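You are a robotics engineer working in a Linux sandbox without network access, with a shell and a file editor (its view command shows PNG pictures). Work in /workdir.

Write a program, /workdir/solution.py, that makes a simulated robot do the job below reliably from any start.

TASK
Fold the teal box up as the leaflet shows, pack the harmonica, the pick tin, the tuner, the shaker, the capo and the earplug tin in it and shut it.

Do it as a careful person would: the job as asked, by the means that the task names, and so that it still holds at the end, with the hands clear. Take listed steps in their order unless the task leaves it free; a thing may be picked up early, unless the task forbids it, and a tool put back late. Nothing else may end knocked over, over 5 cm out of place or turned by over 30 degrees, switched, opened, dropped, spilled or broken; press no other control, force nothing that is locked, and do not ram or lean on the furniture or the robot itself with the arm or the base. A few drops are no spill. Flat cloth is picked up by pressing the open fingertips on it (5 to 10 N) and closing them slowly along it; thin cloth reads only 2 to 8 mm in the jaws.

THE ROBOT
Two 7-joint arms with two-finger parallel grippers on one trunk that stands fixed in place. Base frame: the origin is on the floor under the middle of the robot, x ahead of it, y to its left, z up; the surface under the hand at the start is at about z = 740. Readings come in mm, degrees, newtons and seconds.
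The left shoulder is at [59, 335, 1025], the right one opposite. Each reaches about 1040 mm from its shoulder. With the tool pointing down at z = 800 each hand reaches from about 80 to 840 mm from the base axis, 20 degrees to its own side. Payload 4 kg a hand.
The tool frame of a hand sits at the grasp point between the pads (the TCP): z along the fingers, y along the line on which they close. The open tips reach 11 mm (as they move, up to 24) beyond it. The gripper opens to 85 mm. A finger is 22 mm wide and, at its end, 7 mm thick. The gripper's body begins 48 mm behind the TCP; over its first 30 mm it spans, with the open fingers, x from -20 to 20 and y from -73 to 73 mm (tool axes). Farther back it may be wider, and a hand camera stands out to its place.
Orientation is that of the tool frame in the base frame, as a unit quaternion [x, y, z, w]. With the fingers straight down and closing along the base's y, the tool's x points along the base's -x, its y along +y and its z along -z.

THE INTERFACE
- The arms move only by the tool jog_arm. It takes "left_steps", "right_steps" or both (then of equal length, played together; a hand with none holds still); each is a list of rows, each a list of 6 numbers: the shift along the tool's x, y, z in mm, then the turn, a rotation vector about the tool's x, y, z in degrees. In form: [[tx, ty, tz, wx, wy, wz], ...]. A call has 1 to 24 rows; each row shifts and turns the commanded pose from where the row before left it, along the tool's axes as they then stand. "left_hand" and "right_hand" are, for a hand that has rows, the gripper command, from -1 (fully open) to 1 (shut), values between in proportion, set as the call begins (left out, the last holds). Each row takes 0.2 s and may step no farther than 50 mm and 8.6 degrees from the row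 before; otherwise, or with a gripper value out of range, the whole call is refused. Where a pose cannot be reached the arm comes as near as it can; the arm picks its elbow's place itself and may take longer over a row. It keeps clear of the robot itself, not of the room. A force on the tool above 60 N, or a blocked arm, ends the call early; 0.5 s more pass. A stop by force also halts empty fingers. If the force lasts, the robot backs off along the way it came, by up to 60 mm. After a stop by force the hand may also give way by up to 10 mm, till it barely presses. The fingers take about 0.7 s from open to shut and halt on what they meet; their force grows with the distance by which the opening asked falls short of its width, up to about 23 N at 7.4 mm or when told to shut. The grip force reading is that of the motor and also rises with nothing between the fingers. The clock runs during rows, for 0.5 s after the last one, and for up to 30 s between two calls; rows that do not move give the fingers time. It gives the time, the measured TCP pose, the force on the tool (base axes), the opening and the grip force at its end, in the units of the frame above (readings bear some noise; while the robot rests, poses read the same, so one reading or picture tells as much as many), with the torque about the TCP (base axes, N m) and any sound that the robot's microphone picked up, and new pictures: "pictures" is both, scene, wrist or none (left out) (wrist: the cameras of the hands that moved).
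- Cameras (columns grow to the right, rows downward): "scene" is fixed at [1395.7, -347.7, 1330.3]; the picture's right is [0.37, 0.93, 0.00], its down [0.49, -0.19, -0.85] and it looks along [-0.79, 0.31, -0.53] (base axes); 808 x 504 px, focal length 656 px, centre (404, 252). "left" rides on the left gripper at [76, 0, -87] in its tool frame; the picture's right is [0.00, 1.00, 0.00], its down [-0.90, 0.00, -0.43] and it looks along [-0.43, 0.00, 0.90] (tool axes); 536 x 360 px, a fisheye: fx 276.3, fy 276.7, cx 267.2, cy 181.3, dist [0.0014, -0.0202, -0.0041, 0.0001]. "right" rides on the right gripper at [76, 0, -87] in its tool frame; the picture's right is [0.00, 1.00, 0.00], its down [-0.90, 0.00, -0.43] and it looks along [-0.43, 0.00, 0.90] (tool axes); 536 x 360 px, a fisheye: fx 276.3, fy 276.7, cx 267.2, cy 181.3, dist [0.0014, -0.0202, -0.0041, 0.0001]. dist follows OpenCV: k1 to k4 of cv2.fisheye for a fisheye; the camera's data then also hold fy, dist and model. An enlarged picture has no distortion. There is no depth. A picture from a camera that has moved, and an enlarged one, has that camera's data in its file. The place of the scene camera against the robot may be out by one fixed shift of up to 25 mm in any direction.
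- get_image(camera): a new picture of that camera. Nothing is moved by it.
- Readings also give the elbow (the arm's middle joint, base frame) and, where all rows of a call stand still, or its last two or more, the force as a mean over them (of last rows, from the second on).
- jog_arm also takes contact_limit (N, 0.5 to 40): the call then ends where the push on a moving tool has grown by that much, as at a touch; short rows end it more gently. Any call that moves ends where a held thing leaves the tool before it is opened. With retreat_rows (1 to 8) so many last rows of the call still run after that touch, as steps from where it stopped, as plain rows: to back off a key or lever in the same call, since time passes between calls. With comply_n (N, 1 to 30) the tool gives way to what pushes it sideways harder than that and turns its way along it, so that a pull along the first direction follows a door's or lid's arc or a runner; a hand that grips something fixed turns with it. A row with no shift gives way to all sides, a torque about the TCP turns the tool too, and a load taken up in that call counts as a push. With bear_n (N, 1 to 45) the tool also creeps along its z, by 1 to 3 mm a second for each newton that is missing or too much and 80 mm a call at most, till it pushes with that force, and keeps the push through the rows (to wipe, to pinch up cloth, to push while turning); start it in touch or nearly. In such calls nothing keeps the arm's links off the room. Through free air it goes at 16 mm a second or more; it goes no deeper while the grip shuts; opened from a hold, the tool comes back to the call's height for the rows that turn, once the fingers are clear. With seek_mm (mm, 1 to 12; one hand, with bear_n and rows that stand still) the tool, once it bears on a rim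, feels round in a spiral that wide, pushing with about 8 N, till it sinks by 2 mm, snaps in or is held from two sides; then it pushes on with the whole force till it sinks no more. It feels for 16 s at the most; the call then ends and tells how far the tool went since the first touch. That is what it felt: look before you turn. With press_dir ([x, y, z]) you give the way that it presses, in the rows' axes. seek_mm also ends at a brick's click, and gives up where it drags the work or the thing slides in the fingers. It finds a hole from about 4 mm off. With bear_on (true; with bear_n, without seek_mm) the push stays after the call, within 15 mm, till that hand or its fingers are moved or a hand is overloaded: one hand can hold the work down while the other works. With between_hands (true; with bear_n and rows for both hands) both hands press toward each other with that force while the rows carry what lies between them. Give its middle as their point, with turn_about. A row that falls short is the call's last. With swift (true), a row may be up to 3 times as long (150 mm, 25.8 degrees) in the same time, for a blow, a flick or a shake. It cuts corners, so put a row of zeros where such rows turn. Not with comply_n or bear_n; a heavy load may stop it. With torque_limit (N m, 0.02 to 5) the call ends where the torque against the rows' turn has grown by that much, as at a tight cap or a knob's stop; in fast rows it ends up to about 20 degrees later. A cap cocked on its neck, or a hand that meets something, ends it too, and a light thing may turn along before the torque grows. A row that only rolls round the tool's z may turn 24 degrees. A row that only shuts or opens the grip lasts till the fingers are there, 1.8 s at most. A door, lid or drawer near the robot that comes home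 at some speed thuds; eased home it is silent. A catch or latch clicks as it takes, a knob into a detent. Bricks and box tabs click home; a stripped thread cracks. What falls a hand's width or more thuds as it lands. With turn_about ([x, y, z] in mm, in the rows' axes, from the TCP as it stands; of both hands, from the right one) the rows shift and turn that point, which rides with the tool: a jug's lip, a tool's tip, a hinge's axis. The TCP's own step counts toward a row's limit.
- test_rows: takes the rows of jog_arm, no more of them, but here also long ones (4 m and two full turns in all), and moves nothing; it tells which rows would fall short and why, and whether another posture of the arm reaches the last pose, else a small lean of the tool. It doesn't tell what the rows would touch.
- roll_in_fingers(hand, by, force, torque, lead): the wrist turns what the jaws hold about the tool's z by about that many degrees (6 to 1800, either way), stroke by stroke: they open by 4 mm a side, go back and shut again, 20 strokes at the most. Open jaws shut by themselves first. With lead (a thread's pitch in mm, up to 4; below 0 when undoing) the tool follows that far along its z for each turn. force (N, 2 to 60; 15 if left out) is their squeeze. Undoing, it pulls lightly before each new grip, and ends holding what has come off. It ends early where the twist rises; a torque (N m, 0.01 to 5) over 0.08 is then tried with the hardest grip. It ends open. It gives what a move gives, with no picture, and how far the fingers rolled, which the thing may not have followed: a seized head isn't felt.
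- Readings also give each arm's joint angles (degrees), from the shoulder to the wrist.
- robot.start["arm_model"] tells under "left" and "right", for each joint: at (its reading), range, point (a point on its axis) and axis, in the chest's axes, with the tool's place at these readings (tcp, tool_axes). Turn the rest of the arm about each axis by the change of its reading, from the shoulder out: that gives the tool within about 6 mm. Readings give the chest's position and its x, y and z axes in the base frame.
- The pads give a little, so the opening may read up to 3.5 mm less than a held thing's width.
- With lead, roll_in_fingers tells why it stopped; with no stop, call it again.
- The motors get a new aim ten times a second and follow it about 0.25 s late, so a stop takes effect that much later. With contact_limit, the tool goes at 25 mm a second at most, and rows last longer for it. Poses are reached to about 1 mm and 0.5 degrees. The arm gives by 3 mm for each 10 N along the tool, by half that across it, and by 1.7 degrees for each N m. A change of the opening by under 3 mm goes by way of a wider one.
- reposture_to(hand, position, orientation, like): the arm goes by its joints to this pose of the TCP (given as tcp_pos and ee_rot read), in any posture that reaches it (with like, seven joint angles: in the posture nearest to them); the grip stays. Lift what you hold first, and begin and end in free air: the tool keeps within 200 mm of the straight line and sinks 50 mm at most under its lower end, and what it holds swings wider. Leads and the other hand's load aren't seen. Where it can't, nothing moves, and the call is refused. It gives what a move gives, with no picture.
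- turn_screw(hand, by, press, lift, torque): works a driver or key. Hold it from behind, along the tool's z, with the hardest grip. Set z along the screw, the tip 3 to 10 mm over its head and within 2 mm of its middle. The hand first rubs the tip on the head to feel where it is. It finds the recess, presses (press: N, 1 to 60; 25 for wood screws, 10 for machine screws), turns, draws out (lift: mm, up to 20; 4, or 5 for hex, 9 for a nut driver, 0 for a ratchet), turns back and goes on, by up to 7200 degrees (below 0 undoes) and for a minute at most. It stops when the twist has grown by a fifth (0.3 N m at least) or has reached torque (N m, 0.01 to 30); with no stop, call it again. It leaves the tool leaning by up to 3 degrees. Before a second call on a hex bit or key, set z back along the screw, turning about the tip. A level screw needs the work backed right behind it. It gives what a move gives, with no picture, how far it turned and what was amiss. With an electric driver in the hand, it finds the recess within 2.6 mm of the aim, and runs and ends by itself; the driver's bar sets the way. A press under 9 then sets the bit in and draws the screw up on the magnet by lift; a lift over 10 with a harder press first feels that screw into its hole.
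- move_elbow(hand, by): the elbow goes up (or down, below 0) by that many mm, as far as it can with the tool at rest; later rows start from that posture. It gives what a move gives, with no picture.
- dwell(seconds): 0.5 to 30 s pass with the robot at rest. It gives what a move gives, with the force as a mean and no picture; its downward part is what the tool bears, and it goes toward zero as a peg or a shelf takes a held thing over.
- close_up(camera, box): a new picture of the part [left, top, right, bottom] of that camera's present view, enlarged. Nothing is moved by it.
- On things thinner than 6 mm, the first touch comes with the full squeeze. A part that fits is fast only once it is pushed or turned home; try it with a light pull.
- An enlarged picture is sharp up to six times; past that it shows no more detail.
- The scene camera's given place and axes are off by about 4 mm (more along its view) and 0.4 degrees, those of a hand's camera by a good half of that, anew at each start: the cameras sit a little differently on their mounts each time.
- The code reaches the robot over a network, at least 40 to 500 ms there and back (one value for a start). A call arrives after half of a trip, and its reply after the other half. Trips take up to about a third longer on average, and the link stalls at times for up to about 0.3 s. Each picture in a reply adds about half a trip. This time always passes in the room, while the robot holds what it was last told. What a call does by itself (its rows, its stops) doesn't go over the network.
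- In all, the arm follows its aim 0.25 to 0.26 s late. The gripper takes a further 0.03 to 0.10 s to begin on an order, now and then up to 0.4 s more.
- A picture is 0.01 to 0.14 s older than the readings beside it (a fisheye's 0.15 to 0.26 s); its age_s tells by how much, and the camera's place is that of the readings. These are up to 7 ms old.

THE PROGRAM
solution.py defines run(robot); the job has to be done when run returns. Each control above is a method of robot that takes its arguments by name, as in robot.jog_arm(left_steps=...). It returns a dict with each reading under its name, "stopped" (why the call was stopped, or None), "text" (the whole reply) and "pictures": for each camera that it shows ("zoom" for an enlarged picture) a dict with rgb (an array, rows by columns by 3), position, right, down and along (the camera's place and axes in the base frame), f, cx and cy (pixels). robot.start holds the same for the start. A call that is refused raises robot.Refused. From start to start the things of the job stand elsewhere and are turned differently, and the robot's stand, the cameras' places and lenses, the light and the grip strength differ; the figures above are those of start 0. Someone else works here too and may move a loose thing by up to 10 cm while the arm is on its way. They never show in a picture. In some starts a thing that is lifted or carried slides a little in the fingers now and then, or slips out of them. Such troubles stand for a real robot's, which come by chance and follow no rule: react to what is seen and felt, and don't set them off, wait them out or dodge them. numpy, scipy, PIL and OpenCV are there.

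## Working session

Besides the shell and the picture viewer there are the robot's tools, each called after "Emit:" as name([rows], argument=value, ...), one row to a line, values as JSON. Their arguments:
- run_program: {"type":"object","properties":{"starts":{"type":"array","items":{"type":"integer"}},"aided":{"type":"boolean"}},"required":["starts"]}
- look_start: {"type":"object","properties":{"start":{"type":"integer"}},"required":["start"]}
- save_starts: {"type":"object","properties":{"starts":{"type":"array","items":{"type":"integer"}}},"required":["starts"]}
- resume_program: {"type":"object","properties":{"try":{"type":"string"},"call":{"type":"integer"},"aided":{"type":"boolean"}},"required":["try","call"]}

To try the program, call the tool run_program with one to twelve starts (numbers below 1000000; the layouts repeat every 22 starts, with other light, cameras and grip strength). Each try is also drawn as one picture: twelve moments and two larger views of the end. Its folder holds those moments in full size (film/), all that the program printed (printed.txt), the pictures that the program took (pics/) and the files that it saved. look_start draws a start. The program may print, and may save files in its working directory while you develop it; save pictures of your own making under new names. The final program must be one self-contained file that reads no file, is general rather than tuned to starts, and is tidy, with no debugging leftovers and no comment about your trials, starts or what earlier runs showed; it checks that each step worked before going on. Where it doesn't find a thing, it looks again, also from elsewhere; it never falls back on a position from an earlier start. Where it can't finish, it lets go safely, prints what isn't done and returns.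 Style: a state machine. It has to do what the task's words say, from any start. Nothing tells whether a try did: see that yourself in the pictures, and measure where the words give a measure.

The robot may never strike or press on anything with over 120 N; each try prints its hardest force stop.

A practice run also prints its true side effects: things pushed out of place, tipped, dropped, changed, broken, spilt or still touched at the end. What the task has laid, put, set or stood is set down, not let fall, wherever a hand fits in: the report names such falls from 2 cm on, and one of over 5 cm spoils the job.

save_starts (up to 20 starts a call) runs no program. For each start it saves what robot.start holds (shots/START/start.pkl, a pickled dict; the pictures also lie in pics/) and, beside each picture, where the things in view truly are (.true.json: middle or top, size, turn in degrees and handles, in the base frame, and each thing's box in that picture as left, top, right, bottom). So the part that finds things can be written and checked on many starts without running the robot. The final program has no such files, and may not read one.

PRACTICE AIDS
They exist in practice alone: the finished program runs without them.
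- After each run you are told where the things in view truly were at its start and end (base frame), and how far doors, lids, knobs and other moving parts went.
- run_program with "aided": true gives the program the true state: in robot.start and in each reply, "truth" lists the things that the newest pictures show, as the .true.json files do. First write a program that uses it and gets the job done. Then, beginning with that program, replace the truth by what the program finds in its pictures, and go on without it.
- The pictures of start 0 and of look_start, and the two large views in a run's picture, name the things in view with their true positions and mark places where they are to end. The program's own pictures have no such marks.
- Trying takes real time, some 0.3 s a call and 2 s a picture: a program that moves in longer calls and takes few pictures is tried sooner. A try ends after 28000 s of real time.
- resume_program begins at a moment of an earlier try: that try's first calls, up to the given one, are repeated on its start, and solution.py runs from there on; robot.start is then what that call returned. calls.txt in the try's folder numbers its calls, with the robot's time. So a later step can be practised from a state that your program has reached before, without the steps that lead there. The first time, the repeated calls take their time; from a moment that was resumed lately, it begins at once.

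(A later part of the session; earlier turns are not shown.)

View /workdir/pics/m.png

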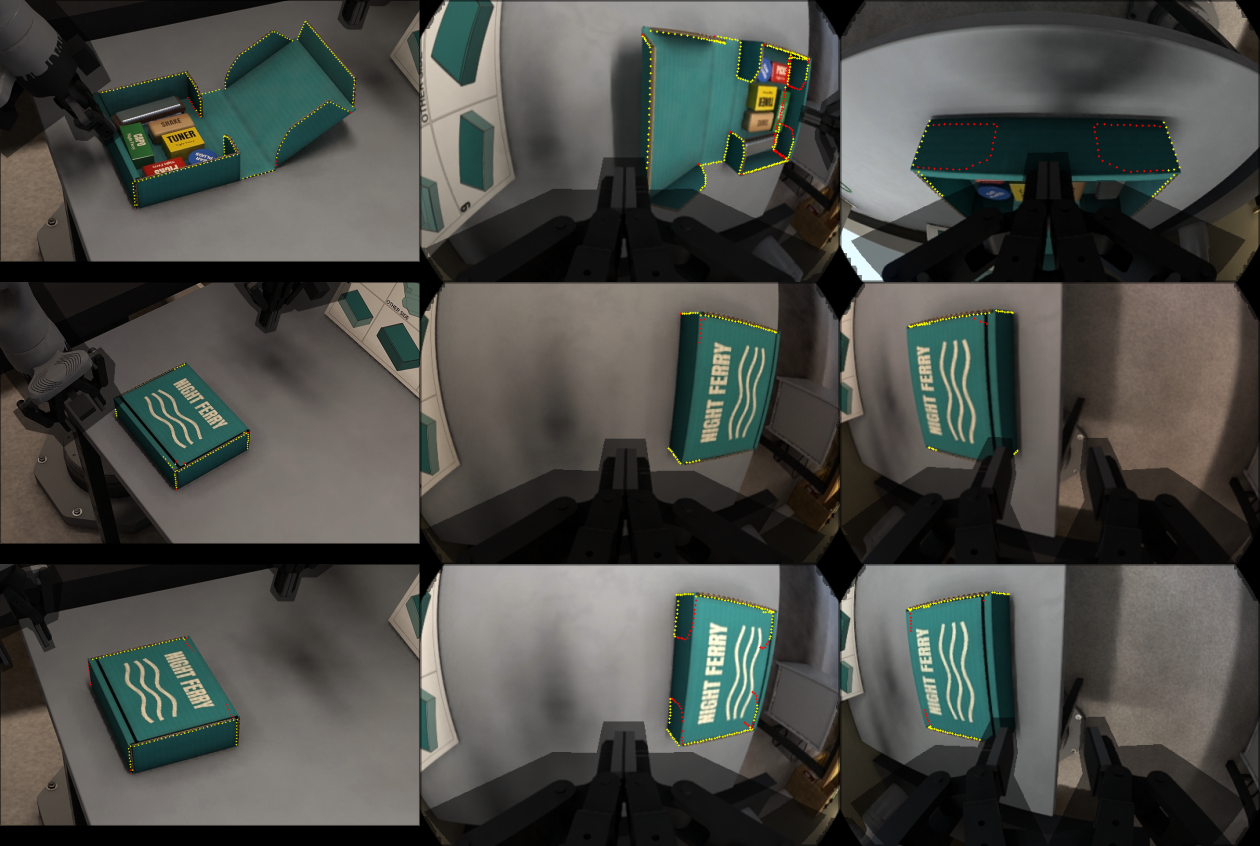

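```bash
cd /workdir && wc -l src/*.py && ls runs | tail -20
```

```text
  105 src/a_base.py
  102 src/b_view.py
  290 src/c_box.py
  187 src/d_things.py
  163 src/e_arm.py
   89 src/f_plan.py
  122 src/g_cell.py
  100 src/h_find.py
  243 src/i_handle.py
  218 src/j_fold.py
   85 src/k_shut.py
   51 src/l_machine.py
 1755 total
035_start49
035_start56
035_start60
036_start44
036_start49
036_start56
036_start60
037_start56
038_start67
038_start68
038_start69
038_start70
038_start74
038_start76
038_start77
038_start79
038_start82
038_start87
039_start79
040_start79
```

```bash
cd /workdir && cat src/a_base.py src/b_view.py src/c_box.py
```

```text
"""Folds the teal box, packs six small things in it and shuts it.

Lengths are in mm, angles in degrees, forces in N. The box frame has its origin on the table under
the middle of the box's floor: u runs across the box, v toward the lid and w up.
"""
import itertools
import re
from collections import Counter, namedtuple

import cv2
import numpy as np
from scipy import ndimage
from scipy.spatial.transform import Rotation

TABLE = 740.0
X, Y, Z = np.eye(3)


class Failed(Exception):
    """A step did not have the effect that it should have had."""


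# ---------------------------------------------------------------- geometry

def vec(*parts):
    return np.array(parts, float)


def norm(v):
    return float(np.linalg.norm(v))


def unit(v):
    return np.asarray(v, float) / norm(v)


def cos_sin(angle):
    return np.cos(np.radians(angle)), np.sin(np.radians(angle))


def wrap(angle, period=360.0):
    return (angle + period / 2) % period - period / 2


def bearing(v):
    return float(np.degrees(np.arctan2(v[1], v[0])))


def turned(rotvec):
    return Rotation.from_rotvec(rotvec, degrees=True).as_matrix()


def rotvec_of(matrix):
    return Rotation.from_matrix(matrix).as_rotvec(degrees=True)


def pointing(heading, lean=0.0, toward=0.0):
    """Tool axes: fingers down, camera on the side `heading`, body leant over to the side `toward`."""
    return turned(turned(toward * Z) @ Y * lean) @ turned(heading * Z) @ np.diag([1.0, -1.0, -1.0])


def tip_length(opening):
    """How far the fingertips reach beyond the TCP."""
    return float(np.interp(opening, [0, 20, 43, 65, 85], [24, 23.6, 21.5, 17.3, 11]))


TIP = (0, 0, tip_length(0))
LEADING_EDGE = (-11, 0, TIP[2])     # the edge of the shut fingertips that faces away from the camera
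Pose = namedtuple("Pose", "place axes")


def pose_at(point, axes, part=TIP):
    """The pose of the TCP that brings `part`, a point in tool axes, to `point`."""
    return Pose(np.asarray(point, float) - axes @ vec(*part), axes)


def shifted(pose, shift):
    return Pose(pose.place + shift, pose.axes)


def rectangle(length, width):
    return np.array([(1, 1), (-1, 1), (-1, -1), (1, -1)]) * vec(length, width) / 2


def circle(diameter):
    return np.c_[cos_sin(np.arange(0, 360, 15))] * diameter / 2


def mirrored(half):
    """An outline that is symmetric in u, from its half."""
    return np.array(half + [(-u, v) for u, v in half[::-1]], float)


def laid(outline, x, y, yaw):
    """A flat outline, turned by yaw and moved to (x, y)."""
    c, s = cos_sin(yaw)
    return np.asarray(outline, float) @ np.array([[c, s], [-s, c]]) + (x, y)


def gap_between(a, b, shifts=(0, 0)):
    """The gap between two convex outlines, below 0 if they overlap, for each shift of the first."""
    edges = np.vstack([a - np.roll(a, 1, 0), b - np.roll(b, 1, 0)])
    normals = edges[:, ::-1] * (1, -1) / np.linalg.norm(edges, axis=1, keepdims=True)
    pa, pb, moved = a @ normals.T, b @ normals.T, np.asarray(shifts) @ normals.T
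    return np.maximum(pa.min(0) - pb.max(0) + moved, pb.min(0) - pa.max(0) - moved).max(-1)
# ---------------------------------------------------------------- pictures

def corners_of(*ranges):
    return np.array(list(itertools.product(*ranges)), float)


def hand_blocks(opening):
    """Blocks, in tool axes, that enclose a hand: the fingers, their links, the body and the camera."""
    half, tip = opening / 2, tip_length(opening)
    blocks = []
    for s in (1, -1):
        blocks.append(corners_of((-13, 13), (s * (half - 2), s * (half + 12)), (tip + 2, tip - 45)))
        blocks.append(np.vstack([corners_of((-20, 20), (s * (half - 2), s * (half + 30)), [tip - 38]),
                                 corners_of((-20, 20), (0, s * 76), [-62])]))
    return blocks + [corners_of((-55, 48), (-48, 48), (-80, -330)), corners_of((0, 100), (-50, 50), (-82, -172))]


class View:
    """A picture with its camera. `mount` is the camera's offset (shift, turn) from its given place."""

    def __init__(self, picture, mount, blocks):
        self.picture, self.mount = picture, mount
        self.position = vec(*picture["position"])
        self.axes = np.array([picture[key] for key in ("right", "down", "along")], float)
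        rgb = picture["rgb"].astype(np.float32)
        grey = rgb[(np.ptp(rgb, axis=2) < 0.25 * rgb.max(2)) & (rgb.max(2) > 50)]
        if len(grey) > 2000:
            rgb /= np.median(grey / grey.mean(1, keepdims=True), 0)
        self.rgb = rgb
        self.teal = (rgb[..., 1:].min(2) - rgb[..., 0]) / (rgb.max(2) + rgb[..., 0] + 12)
        self.clear = self.unhidden(blocks)
        self.cache = {}

    def unhidden(self, blocks):
        """1 where the picture shows the room, 0 where it shows the robot or lies outside the lens."""
        hidden = cv2.erode((self.picture["rgb"].max(2) < 3).astype(np.uint8), np.ones((5, 5)))
        hidden = cv2.dilate(hidden, np.ones((13, 13)))
        for block in blocks:
            points = np.vstack([k * block[:, None] + (1 - k) * block for k in (0.25, 0.5)]).reshape(-1, 3)
            points = points[(points - self.position) @ self.axes[2] > 10]
            if len(points) > 2:
                cv2.fillConvexPoly(hidden, cv2.convexHull(self.project(points).clip(-9e3, 9e3).astype(np.int32)), 1)
        hidden[:2] = hidden[-2:] = hidden[:, :2] = hidden[:, -2:] = 1
        return 1 - hidden.astype(np.float32)

    def project(self, points):
        p = self.picture
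        local = ((points - self.position) @ self.axes.T - self.mount[:3]) @ turned(self.mount[3:])
        if p.get("model") == "fisheye":
            radius = np.hypot(local[..., 0], local[..., 1]) + 1e-9
            angle = np.arctan2(radius, local[..., 2])
            scale = angle * np.polyval([*p["dist"][::-1], 1], angle ** 2) / radius
        else:
            scale = 1 / np.maximum(local[..., 2], 1)
        return local[..., :2] * scale[..., None] * (p["f"], p.get("fy", p["f"])) + (p["cx"] - 0.5, p["cy"] - 0.5)

    def scale_at(self, points):
        """Pixels per mm."""
        return self.picture["f"] / np.linalg.norm(points - self.position, axis=-1)

    @staticmethod
    def sample(image, pixels):
        rows = pixels.reshape(-1, pixels.shape[-2], 2).astype(np.float32)
        return cv2.remap(image, rows, None, cv2.INTER_LINEAR).reshape(pixels.shape[:-1] + image.shape[2:])

    def contrast(self, blur=0.0):
        """Brightness and two colour differences, on a scale that does not depend on the light."""
        if blur not in self.cache:
            mix = np.array([[1 / 3, 1 / 3, 1 / 3], [1, -1, 0], [0.5, 0.5, -1]], np.float32)
            image = np.log(self.rgb + 12) @ mix.T
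            self.cache[blur] = cv2.GaussianBlur(image, (0, 0), blur) if blur else image
        return self.cache[blur]

    def coloured(self, paint):
        """1 where the picture has the hue and the saturation of `paint`."""
        if paint not in self.cache:
            hue, saturation, value = cv2.split(cv2.cvtColor(cv2.GaussianBlur(self.rgb, (0, 0), 0.6), cv2.COLOR_RGB2HSV))
            fits = (abs(wrap(hue - paint.hue)) < paint.spread) & (value > 18)
            self.cache[paint] = (fits & (saturation > paint.palest) & (saturation <= paint.deepest)).astype(np.float32)
        return self.cache[paint]


CELL = 2.5
MAP = np.stack([*np.meshgrid(np.arange(120, 1150, CELL), np.arange(-750, 700, CELL), indexing="ij")], -1)


def map_points(height):
    return np.dstack([MAP, np.full(MAP.shape[:2], TABLE + height)])


def on_map(chart, points):
    return ndimage.map_coordinates(chart, ((points - MAP[0, 0]) / CELL).T, order=0)


def from_above(views, feature, height):
    """The mean of a feature over the views, on the map of a level plane; also, where any view sees it."""
    total = seen = 0
    for view in views:
        pixels = view.project(map_points(height))
        clear = view.sample(view.clear, pixels)
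        total, seen = total + clear * view.sample(feature(view), pixels), seen + clear
    return total / np.maximum(seen, 1), seen > 0.5
# ---------------------------------------------------------------- the box

CARD = 3.0
Panel = namedtuple("Panel", "parent hinge outward outline cut")


def cut_out_panels():
    """The flat blank. `cut` lists the outline's edges that are cut, the others being creases."""
    def across(parent, half, cut):
        cut = sorted({*cut, *(2 * len(half) - 2 - i for i in cut)})
        return Panel(parent, vec(0, half[0][1], 0), np.sign(half[0][1]) * Y, mirrored(half), cut)

    panels = {
        "floor": across(None, [(96.5, -71.5), (96.5, 71.5)], []),
        "front wall": across("floor", [(96.8, -71.5), (96.8, -118.7)], [0]),
        "wall top": across("front wall", [(93.5, -118.7), (93.5, -125.2)], []),
        "inner wall": across("wall top", [(93, -125.2), (91, -170), (70, -170), (69, -173), (37, -173), (36, -170)],
                             [0, 1, 3, 5]),
        "back wall": across("floor", [(96.4, 71.5), (96.4, 118.6)], [0]),
        "lid": across("back wall", [(91.9, 118.6), (91.9, 251.6)], []),
        "flap": across("lid", [(86.8, 251.6), (75.2, 290.3)], [0, 1]),
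    }
    for s, name in SIDES.items():
        for part, parent, hinge, outward, outline, cut in (
            ("side", "floor", (96.5, 0), s * X, [(96.5, -68.2), (143.4, -68.2), (143.4, 68.2), (96.5, 68.2)], [1]),
            ("front ear", name + " side", (0, -68.2), -Y,
             [(141.4, -68.2), (141.4, -109), (131.5, -127.7), (100.5, -127.7), (100.5, -68.2)], [0, 1, 2, 3]),
            ("back ear", name + " side", (0, 68.2), Y,
             [(141.4, 68.2), (141.4, 104), (131.5, 122.5), (100, 122.5), (100, 68.2)], [0, 1, 2, 3]),
            ("wing", "lid", (91.9, 0), s * X,
             [(91.9, 124.5), (103, 129), (120, 147), (130.7, 167.5), (130.7, 229.5), (91.9, 245.5)], [0, 1, 2, 3, 4]),
        ):
            panels[f"{name} {part}"] = Panel(parent, vec(s * hinge[0], hinge[1], 0), outward,
                                             np.array(outline) * (s, 1), cut)
    return panels


def edge_samples(panel):
    """Points along a panel's cut edges, each with the direction of the edge and the way out of the panel."""
    outline = np.c_[panel.outline, np.full(len(panel.outline), CARD / 2)]
    sense = np.sign(cv2.contourArea(panel.outline.astype(np.float32), oriented=True))
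    samples = []
    for i in panel.cut:
        start, run = outline[i], outline[i + 1] - outline[i]
        count = max(2, int(norm(run) / 5))
        samples += [(start + (k + 0.5) / count * run, unit(run), sense * np.cross(unit(run), Z)) for k in range(count)]
    return np.array(samples).reshape(-1, 3, 3)


def face_points(panel):
    """A panel's outline in steps that are short enough for a fisheye picture."""
    outline = np.c_[panel.outline, np.full(len(panel.outline), CARD / 2)]
    return np.linspace(outline, np.roll(outline, -1, 0), 6, endpoint=False, axis=1).reshape(-1, 3)


def beyond(name):
    """A panel and all that hang on it."""
    return [name] + [part for child, panel in PANELS.items() if panel.parent == name for part in beyond(child)]


SIDES = {-1: "near", 1: "far"}
PANELS = cut_out_panels()
TRAY = beyond("front wall") + [f"{name} {part}" for name in SIDES.values() for part in ("side", "front ear")]
FACES = {name: face_points(panel) for name, panel in PANELS.items()}
EDGES = {name: edge_samples(panel) for name, panel in PANELS.items()}
EDGE_OWNER = np.concatenate([[name] * len(samples) for name, samples in EDGES.items()])
FLAT_OUTLINE = cv2.convexHull(np.vstack([p.outline for p in PANELS.values()]).astype(np.float32))[:, 0].astype(float)
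TEAL = 0.11


class Box:
    """Where the box lies (x, y, yaw) and how far each panel is folded."""

    def __init__(self, x, y, yaw):
        self.state = dict(dict.fromkeys(PANELS, 0.0), x=x, y=y, yaw=yaw)
        self.locked = False     # whether the front wall's tabs are home

    def __getitem__(self, key):
        return self.state[key]

    @property
    def place(self):
        return self["x"], self["y"], self["yaw"]

    @property
    def axes(self):
        return turned(self["yaw"] * Z)

    @property
    def loose(self):
        """The folds that can still move."""
        return [name for name in list(PANELS)[1:] if not (self.locked and name in TRAY)]

    @property
    def height(self):
        return max((origin + FACES[name] @ axes.T)[:, 2].max() for name, (axes, origin) in self.frames().items()) - TABLE

    @property
    def lid_slope(self):
        """0 with the lid flat on the table, 180 with the box shut."""
        return self["back wall"] + self["lid"]

    def point(self, local):
        return vec(self["x"], self["y"], TABLE) + np.asarray(local, float) @ self.axes.T

    def local(self, point):
        return (point - vec(self["x"], self["y"], TABLE)) @ self.axes

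    def pose(self, local, axes, part=TIP):
        """The pose that brings a part of the tool to a point; the point and the axes are in the box frame."""
        return pose_at(self.point(local), self.axes @ axes, part)

    def frames(self):
        """For each panel, the turn and shift that take it from the flat blank to where it is."""
        frames = {"floor": (self.axes, self.point((0, 0, 0)))}
        for name, panel in PANELS.items():
            if panel.parent:
                axes, origin = frames[panel.parent]
                fold, hinge = turned(np.cross(panel.outward, Z) * self[name]), panel.hinge + CARD / 2 * Z
                frames[name] = (axes @ fold, origin + axes @ (hinge - fold @ hinge))
        return frames

    def edges(self):
        """Middle, direction, way out and face normal of every edge sample."""
        parts = []
        for name, (axes, origin) in self.frames().items():
            samples = np.concatenate([EDGES[name], np.tile(Z, (len(EDGES[name]), 1, 1))], 1) @ axes.T
            samples[:, 0] += origin
            parts.append(samples)
        return np.concatenate(parts).transpose(1, 0, 2)

    def outlines(self, margin=0, above=0):
        """From above and grown by a margin, the outlines of the panels that reach above a height."""
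        faces = [self.local(origin + FACES[name] @ axes.T) for name, (axes, origin) in self.frames().items()]
        spans = [(face[:, :2].min(0) - margin, face[:, :2].max(0) + margin) for face in faces if face[:, 2].max() > above]
        return [laid(rectangle(*(high - low + 1)) + (low + high) / 2, *self.place) for low, high in spans]

    def hides(self, points, eye):
        """Which of the points lie behind a panel."""
        hidden = np.zeros(len(points), bool)
        for name, (axes, origin) in self.frames().items():
            start, rays = (points - origin) @ axes - CARD / 2 * Z, (eye - points) @ axes
            rays /= np.linalg.norm(rays, axis=1, keepdims=True)
            distance = -start[:, 2] / (rays[:, 2] + 1e-9)
            hit, outline = (start + distance[:, None] * rays)[:, :2], PANELS[name].outline
            hidden |= (distance > 3) & (hit > outline.min(0) - 1).all(1) & (hit < outline.max(0) + 1).all(1)
        return hidden

    def rims(self, view, edges):
        """Where the teal faces end in a view: points, their pixels and the outward normals there."""
        middle, along, outward, normal = edges
        face = normal * np.sign(((view.position - middle) * normal).sum(1, keepdims=True))
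        points = middle + CARD / 2 * face
        pixels = view.project(points)
        across = (view.project(points + along) - pixels)[:, ::-1] * (1, -1)
        across *= np.sign((across * (view.project(points + outward - 0.2 * face) - pixels)).sum(1, keepdims=True))
        return points, pixels, across / (np.linalg.norm(across, axis=1, keepdims=True) + 1e-9)

    def find_rims(self, view, edges, span):
        """Looks for the end of the teal within `span` mm of each edge sample."""
        points, pixels, across = self.rims(view, edges)
        limit = span * view.scale_at(points) + 1
        steps = np.arange(-np.ceil(limit.max()) - 2, np.ceil(limit.max()) + 2.1, 0.5)
        line = pixels[:, None] + steps[:, None] * across[:, None]
        profile, clear = view.sample(view.teal, line), view.sample(view.clear, line)
        inside, outside, steps = profile[:, :-6], profile[:, 6:], steps[3:-3]
        drop = profile[:, 2:-4] - profile[:, 4:-2]
        fits = (inside > TEAL) & (outside < 0.6 * inside) & (abs(steps) < limit[:, None]) & (clear[:, 6:] > 0.99)
        best = np.argmax(drop * fits / (1 + (steps / limit[:, None]) ** 2), 1).clip(2, len(steps) - 3)
        rows, near = np.arange(len(points)), best[:, None] + np.arange(-2, 3)
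        weight = drop[rows[:, None], near].clip(1e-6) ** 2
        offset = (weight * steps[near]).sum(1) / weight.sum(1)
        visible = ~self.hides(points, view.position) & (view.sample(view.clear, pixels) > 0.99)
        return fits[rows, best] & visible, visible, pixels + offset[:, None] * across, across

    def fit(self, views, folds=(), spans=(8, 4, 2), calibrate=False, chosen=slice(None)):
        """Fits the place, the given folds and, if asked, the cameras' mounts to the chosen edges in the views.

        Gives the share of the visible edges that were found.
        """
        unknowns = [(self.state, key, spread) for key, spread in (("x", 5), ("y", 5), ("yaw", 3))]
        unknowns += [(self.state, name, 6) for name in folds]
        if calibrate:
            for mount in {id(view.mount): view.mount for view in views}.values():
                unknowns += [(mount, i, 4 if i < 3 else 0.4) for i in range(6)]
        spreads = vec(*(spread for _, _, spread in unknowns))
        change = np.zeros(len(unknowns))
        for span in spans:
            edges = self.edges()[:, chosen]
            found = [self.find_rims(view, edges, span) for view in views]
            lifts = [self.rims(view, edges)[0] - edges[0] for view in views]

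            def misses():
                middle = self.edges()[0, chosen]
                return np.concatenate([((target - view.project(middle + lift)) * across).sum(1)[good]
                                       for view, lift, (good, _, target, across) in zip(views, lifts, found)])

            miss, slopes = misses(), []
            for store, key, _ in unknowns:
                store[key] += 0.05
                slopes.append((miss - misses()) / 0.05)
                store[key] -= 0.05
            slopes, step = np.array(slopes), np.zeros(len(unknowns))
            for tolerance in (span, span / 2, span / 4, 0.5, 0.5):
                weighted = slopes * 0.5 / (1 + ((miss - step @ slopes) / tolerance) ** 2)
                step = np.linalg.solve(weighted @ slopes.T + np.diag(spreads ** -2.0),
                                       weighted @ miss - change / spreads ** 2)
            change += step
            for (store, key, _), amount in zip(unknowns, step):
                store[key] += amount
        return sum(good.sum() for good, *_ in found) / (sum(visible.sum() for _, visible, *_ in found) + 10)

    def evidence(self, views, chosen, shifts=np.zeros((1, 3)), slack=0.8):
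        """For each shift of the box, how strongly the views speak for the chosen edges; below 0, against."""
        edges, total = self.edges()[:, chosen], 0.0
        for view in views:
            points, _, across = self.rims(view, edges)
            pixels = view.project(points + shifts[:, None])
            across = across * np.maximum(1.3, slack * view.scale_at(points))[:, None]
            inside, outside = view.sample(view.teal, pixels - across), view.sample(view.teal, pixels + across)
            plain = (inside > TEAL) * ((inside - outside) / (0.6 * inside.clip(TEAL))).clip(0, 1)
            rays = (view.position - points) / np.linalg.norm(view.position - points, axis=1, keepdims=True)
            facing = (abs((rays * edges[3]).sum(1)) / 0.2).clip(0, 1) ** 2
            weight = facing * ~self.hides(points, view.position)    # seen edge-on, a crease looks like a cut edge
            total = total + ((plain - 0.25) * view.sample(view.clear, pixels)) @ weight
        return total

    def cover(self, view):
        """The teal area that the box's silhouette covers in a view, less the other area, in square mm."""
        silhouette = np.zeros(view.clear.shape, np.uint8)
        for name, (axes, origin) in self.frames().items():
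            cv2.fillPoly(silhouette, [np.rint(view.project(origin + FACES[name] @ axes.T)).astype(np.int32)], 1)
        inside = silhouette > 0
        return view.clear[inside] @ np.sign(view.teal[inside] - TEAL) / view.scale_at(self.point((0, 0, 0))) ** 2

    def search(self, views, chosen, reach, swing):
        """Moves the box, by `reach` and `swing` at most, to about where the chosen edges show."""
        steps = np.arange(-reach, reach + 1, 6)
        shifts, yaws, scores = corners_of(steps, steps, [0]), self["yaw"] + np.arange(-swing, swing + 1, 2.5), []
        for yaw in yaws:
            self.state["yaw"] = yaw
            scores.append(self.evidence(views, chosen, shifts, 6) - 0.05 * np.linalg.norm(shifts, axis=1))
        i, j = np.unravel_index(np.argmax(scores), np.shape(scores))
        self.state.update(x=self["x"] + shifts[j, 0], y=self["y"] + shifts[j, 1], yaw=yaws[i])

    def measure(self, views, name):
        """Sets a fold to the angle that the views speak for most."""
        chosen, expected = np.isin(EDGE_OWNER, [name] if PANELS[name].cut else beyond(name)), self[name]

        def score(angle):
            self.state[name] = angle
            if name == "wall top":
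                self.state["inner wall"] = np.interp(angle, (0, 60, 90), (0, 43, 90))
            area = 0 if PANELS[name].cut else sum(map(self.cover, views))
            return self.evidence(views, chosen)[0] + area / 100 - 0.01 * abs(angle - expected)

        score(max(np.arange(-30 * name.endswith("ear"), 106, 1.0 if name == "lid" else 1.5), key=score))

    def track(self, views, changed, reach):
        """Follows the box in new views; the folds `changed` may have moved far. Tells whether it was found."""
        known = dict(self.state)
        steady = ~np.isin(EDGE_OWNER, [part for name in changed for part in beyond(name)])
        steady |= steady.sum() < 40
        for far in (reach, 120):
            self.search(views, steady, far, 2.5 * (far // 6))
            self.fit(views, chosen=steady)
            for name in changed:
                if name != "inner wall":        # it is measured with the wall top
                    self.measure(views, name)
            if self.fit(views, [name for name in self.loose if abs(self[name]) > 3], (6, 3, 2)) > 0.4:
                return True
            self.state = dict(known)
        return False


def find_blank(views):
    """Matches the flat blank's shape to the teal on the table. Gives the box, or None."""
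    teal, seen = from_above(views, lambda view: (view.teal > TEAL).astype(np.float32), CARD)
    evidence = np.pad(((2 * teal - 1) * seen)[::2, ::2].astype(np.float32), 66)
    best = (0.0, None)
    for yaw in range(-180, 180, 3):
        shape = np.zeros((133, 133), np.float32)
        for panel in PANELS.values():
            cv2.fillPoly(shape, [np.rint(laid(panel.outline, 0, 0, yaw)[:, ::-1] / (2 * CELL) + 66).astype(np.int32)], 1)
        pattern = 2 * shape - cv2.dilate(shape, np.ones((7, 7)))
        match = cv2.matchTemplate(evidence, pattern, cv2.TM_CCORR) / abs(pattern).sum()
        i, j = np.unravel_index(match.argmax(), match.shape)
        if match[i, j] > best[0]:
            best = (match[i, j], Box(*MAP[2 * i, 2 * j], float(yaw)))
    return best[1] if best[0] > 0.5 else None
```

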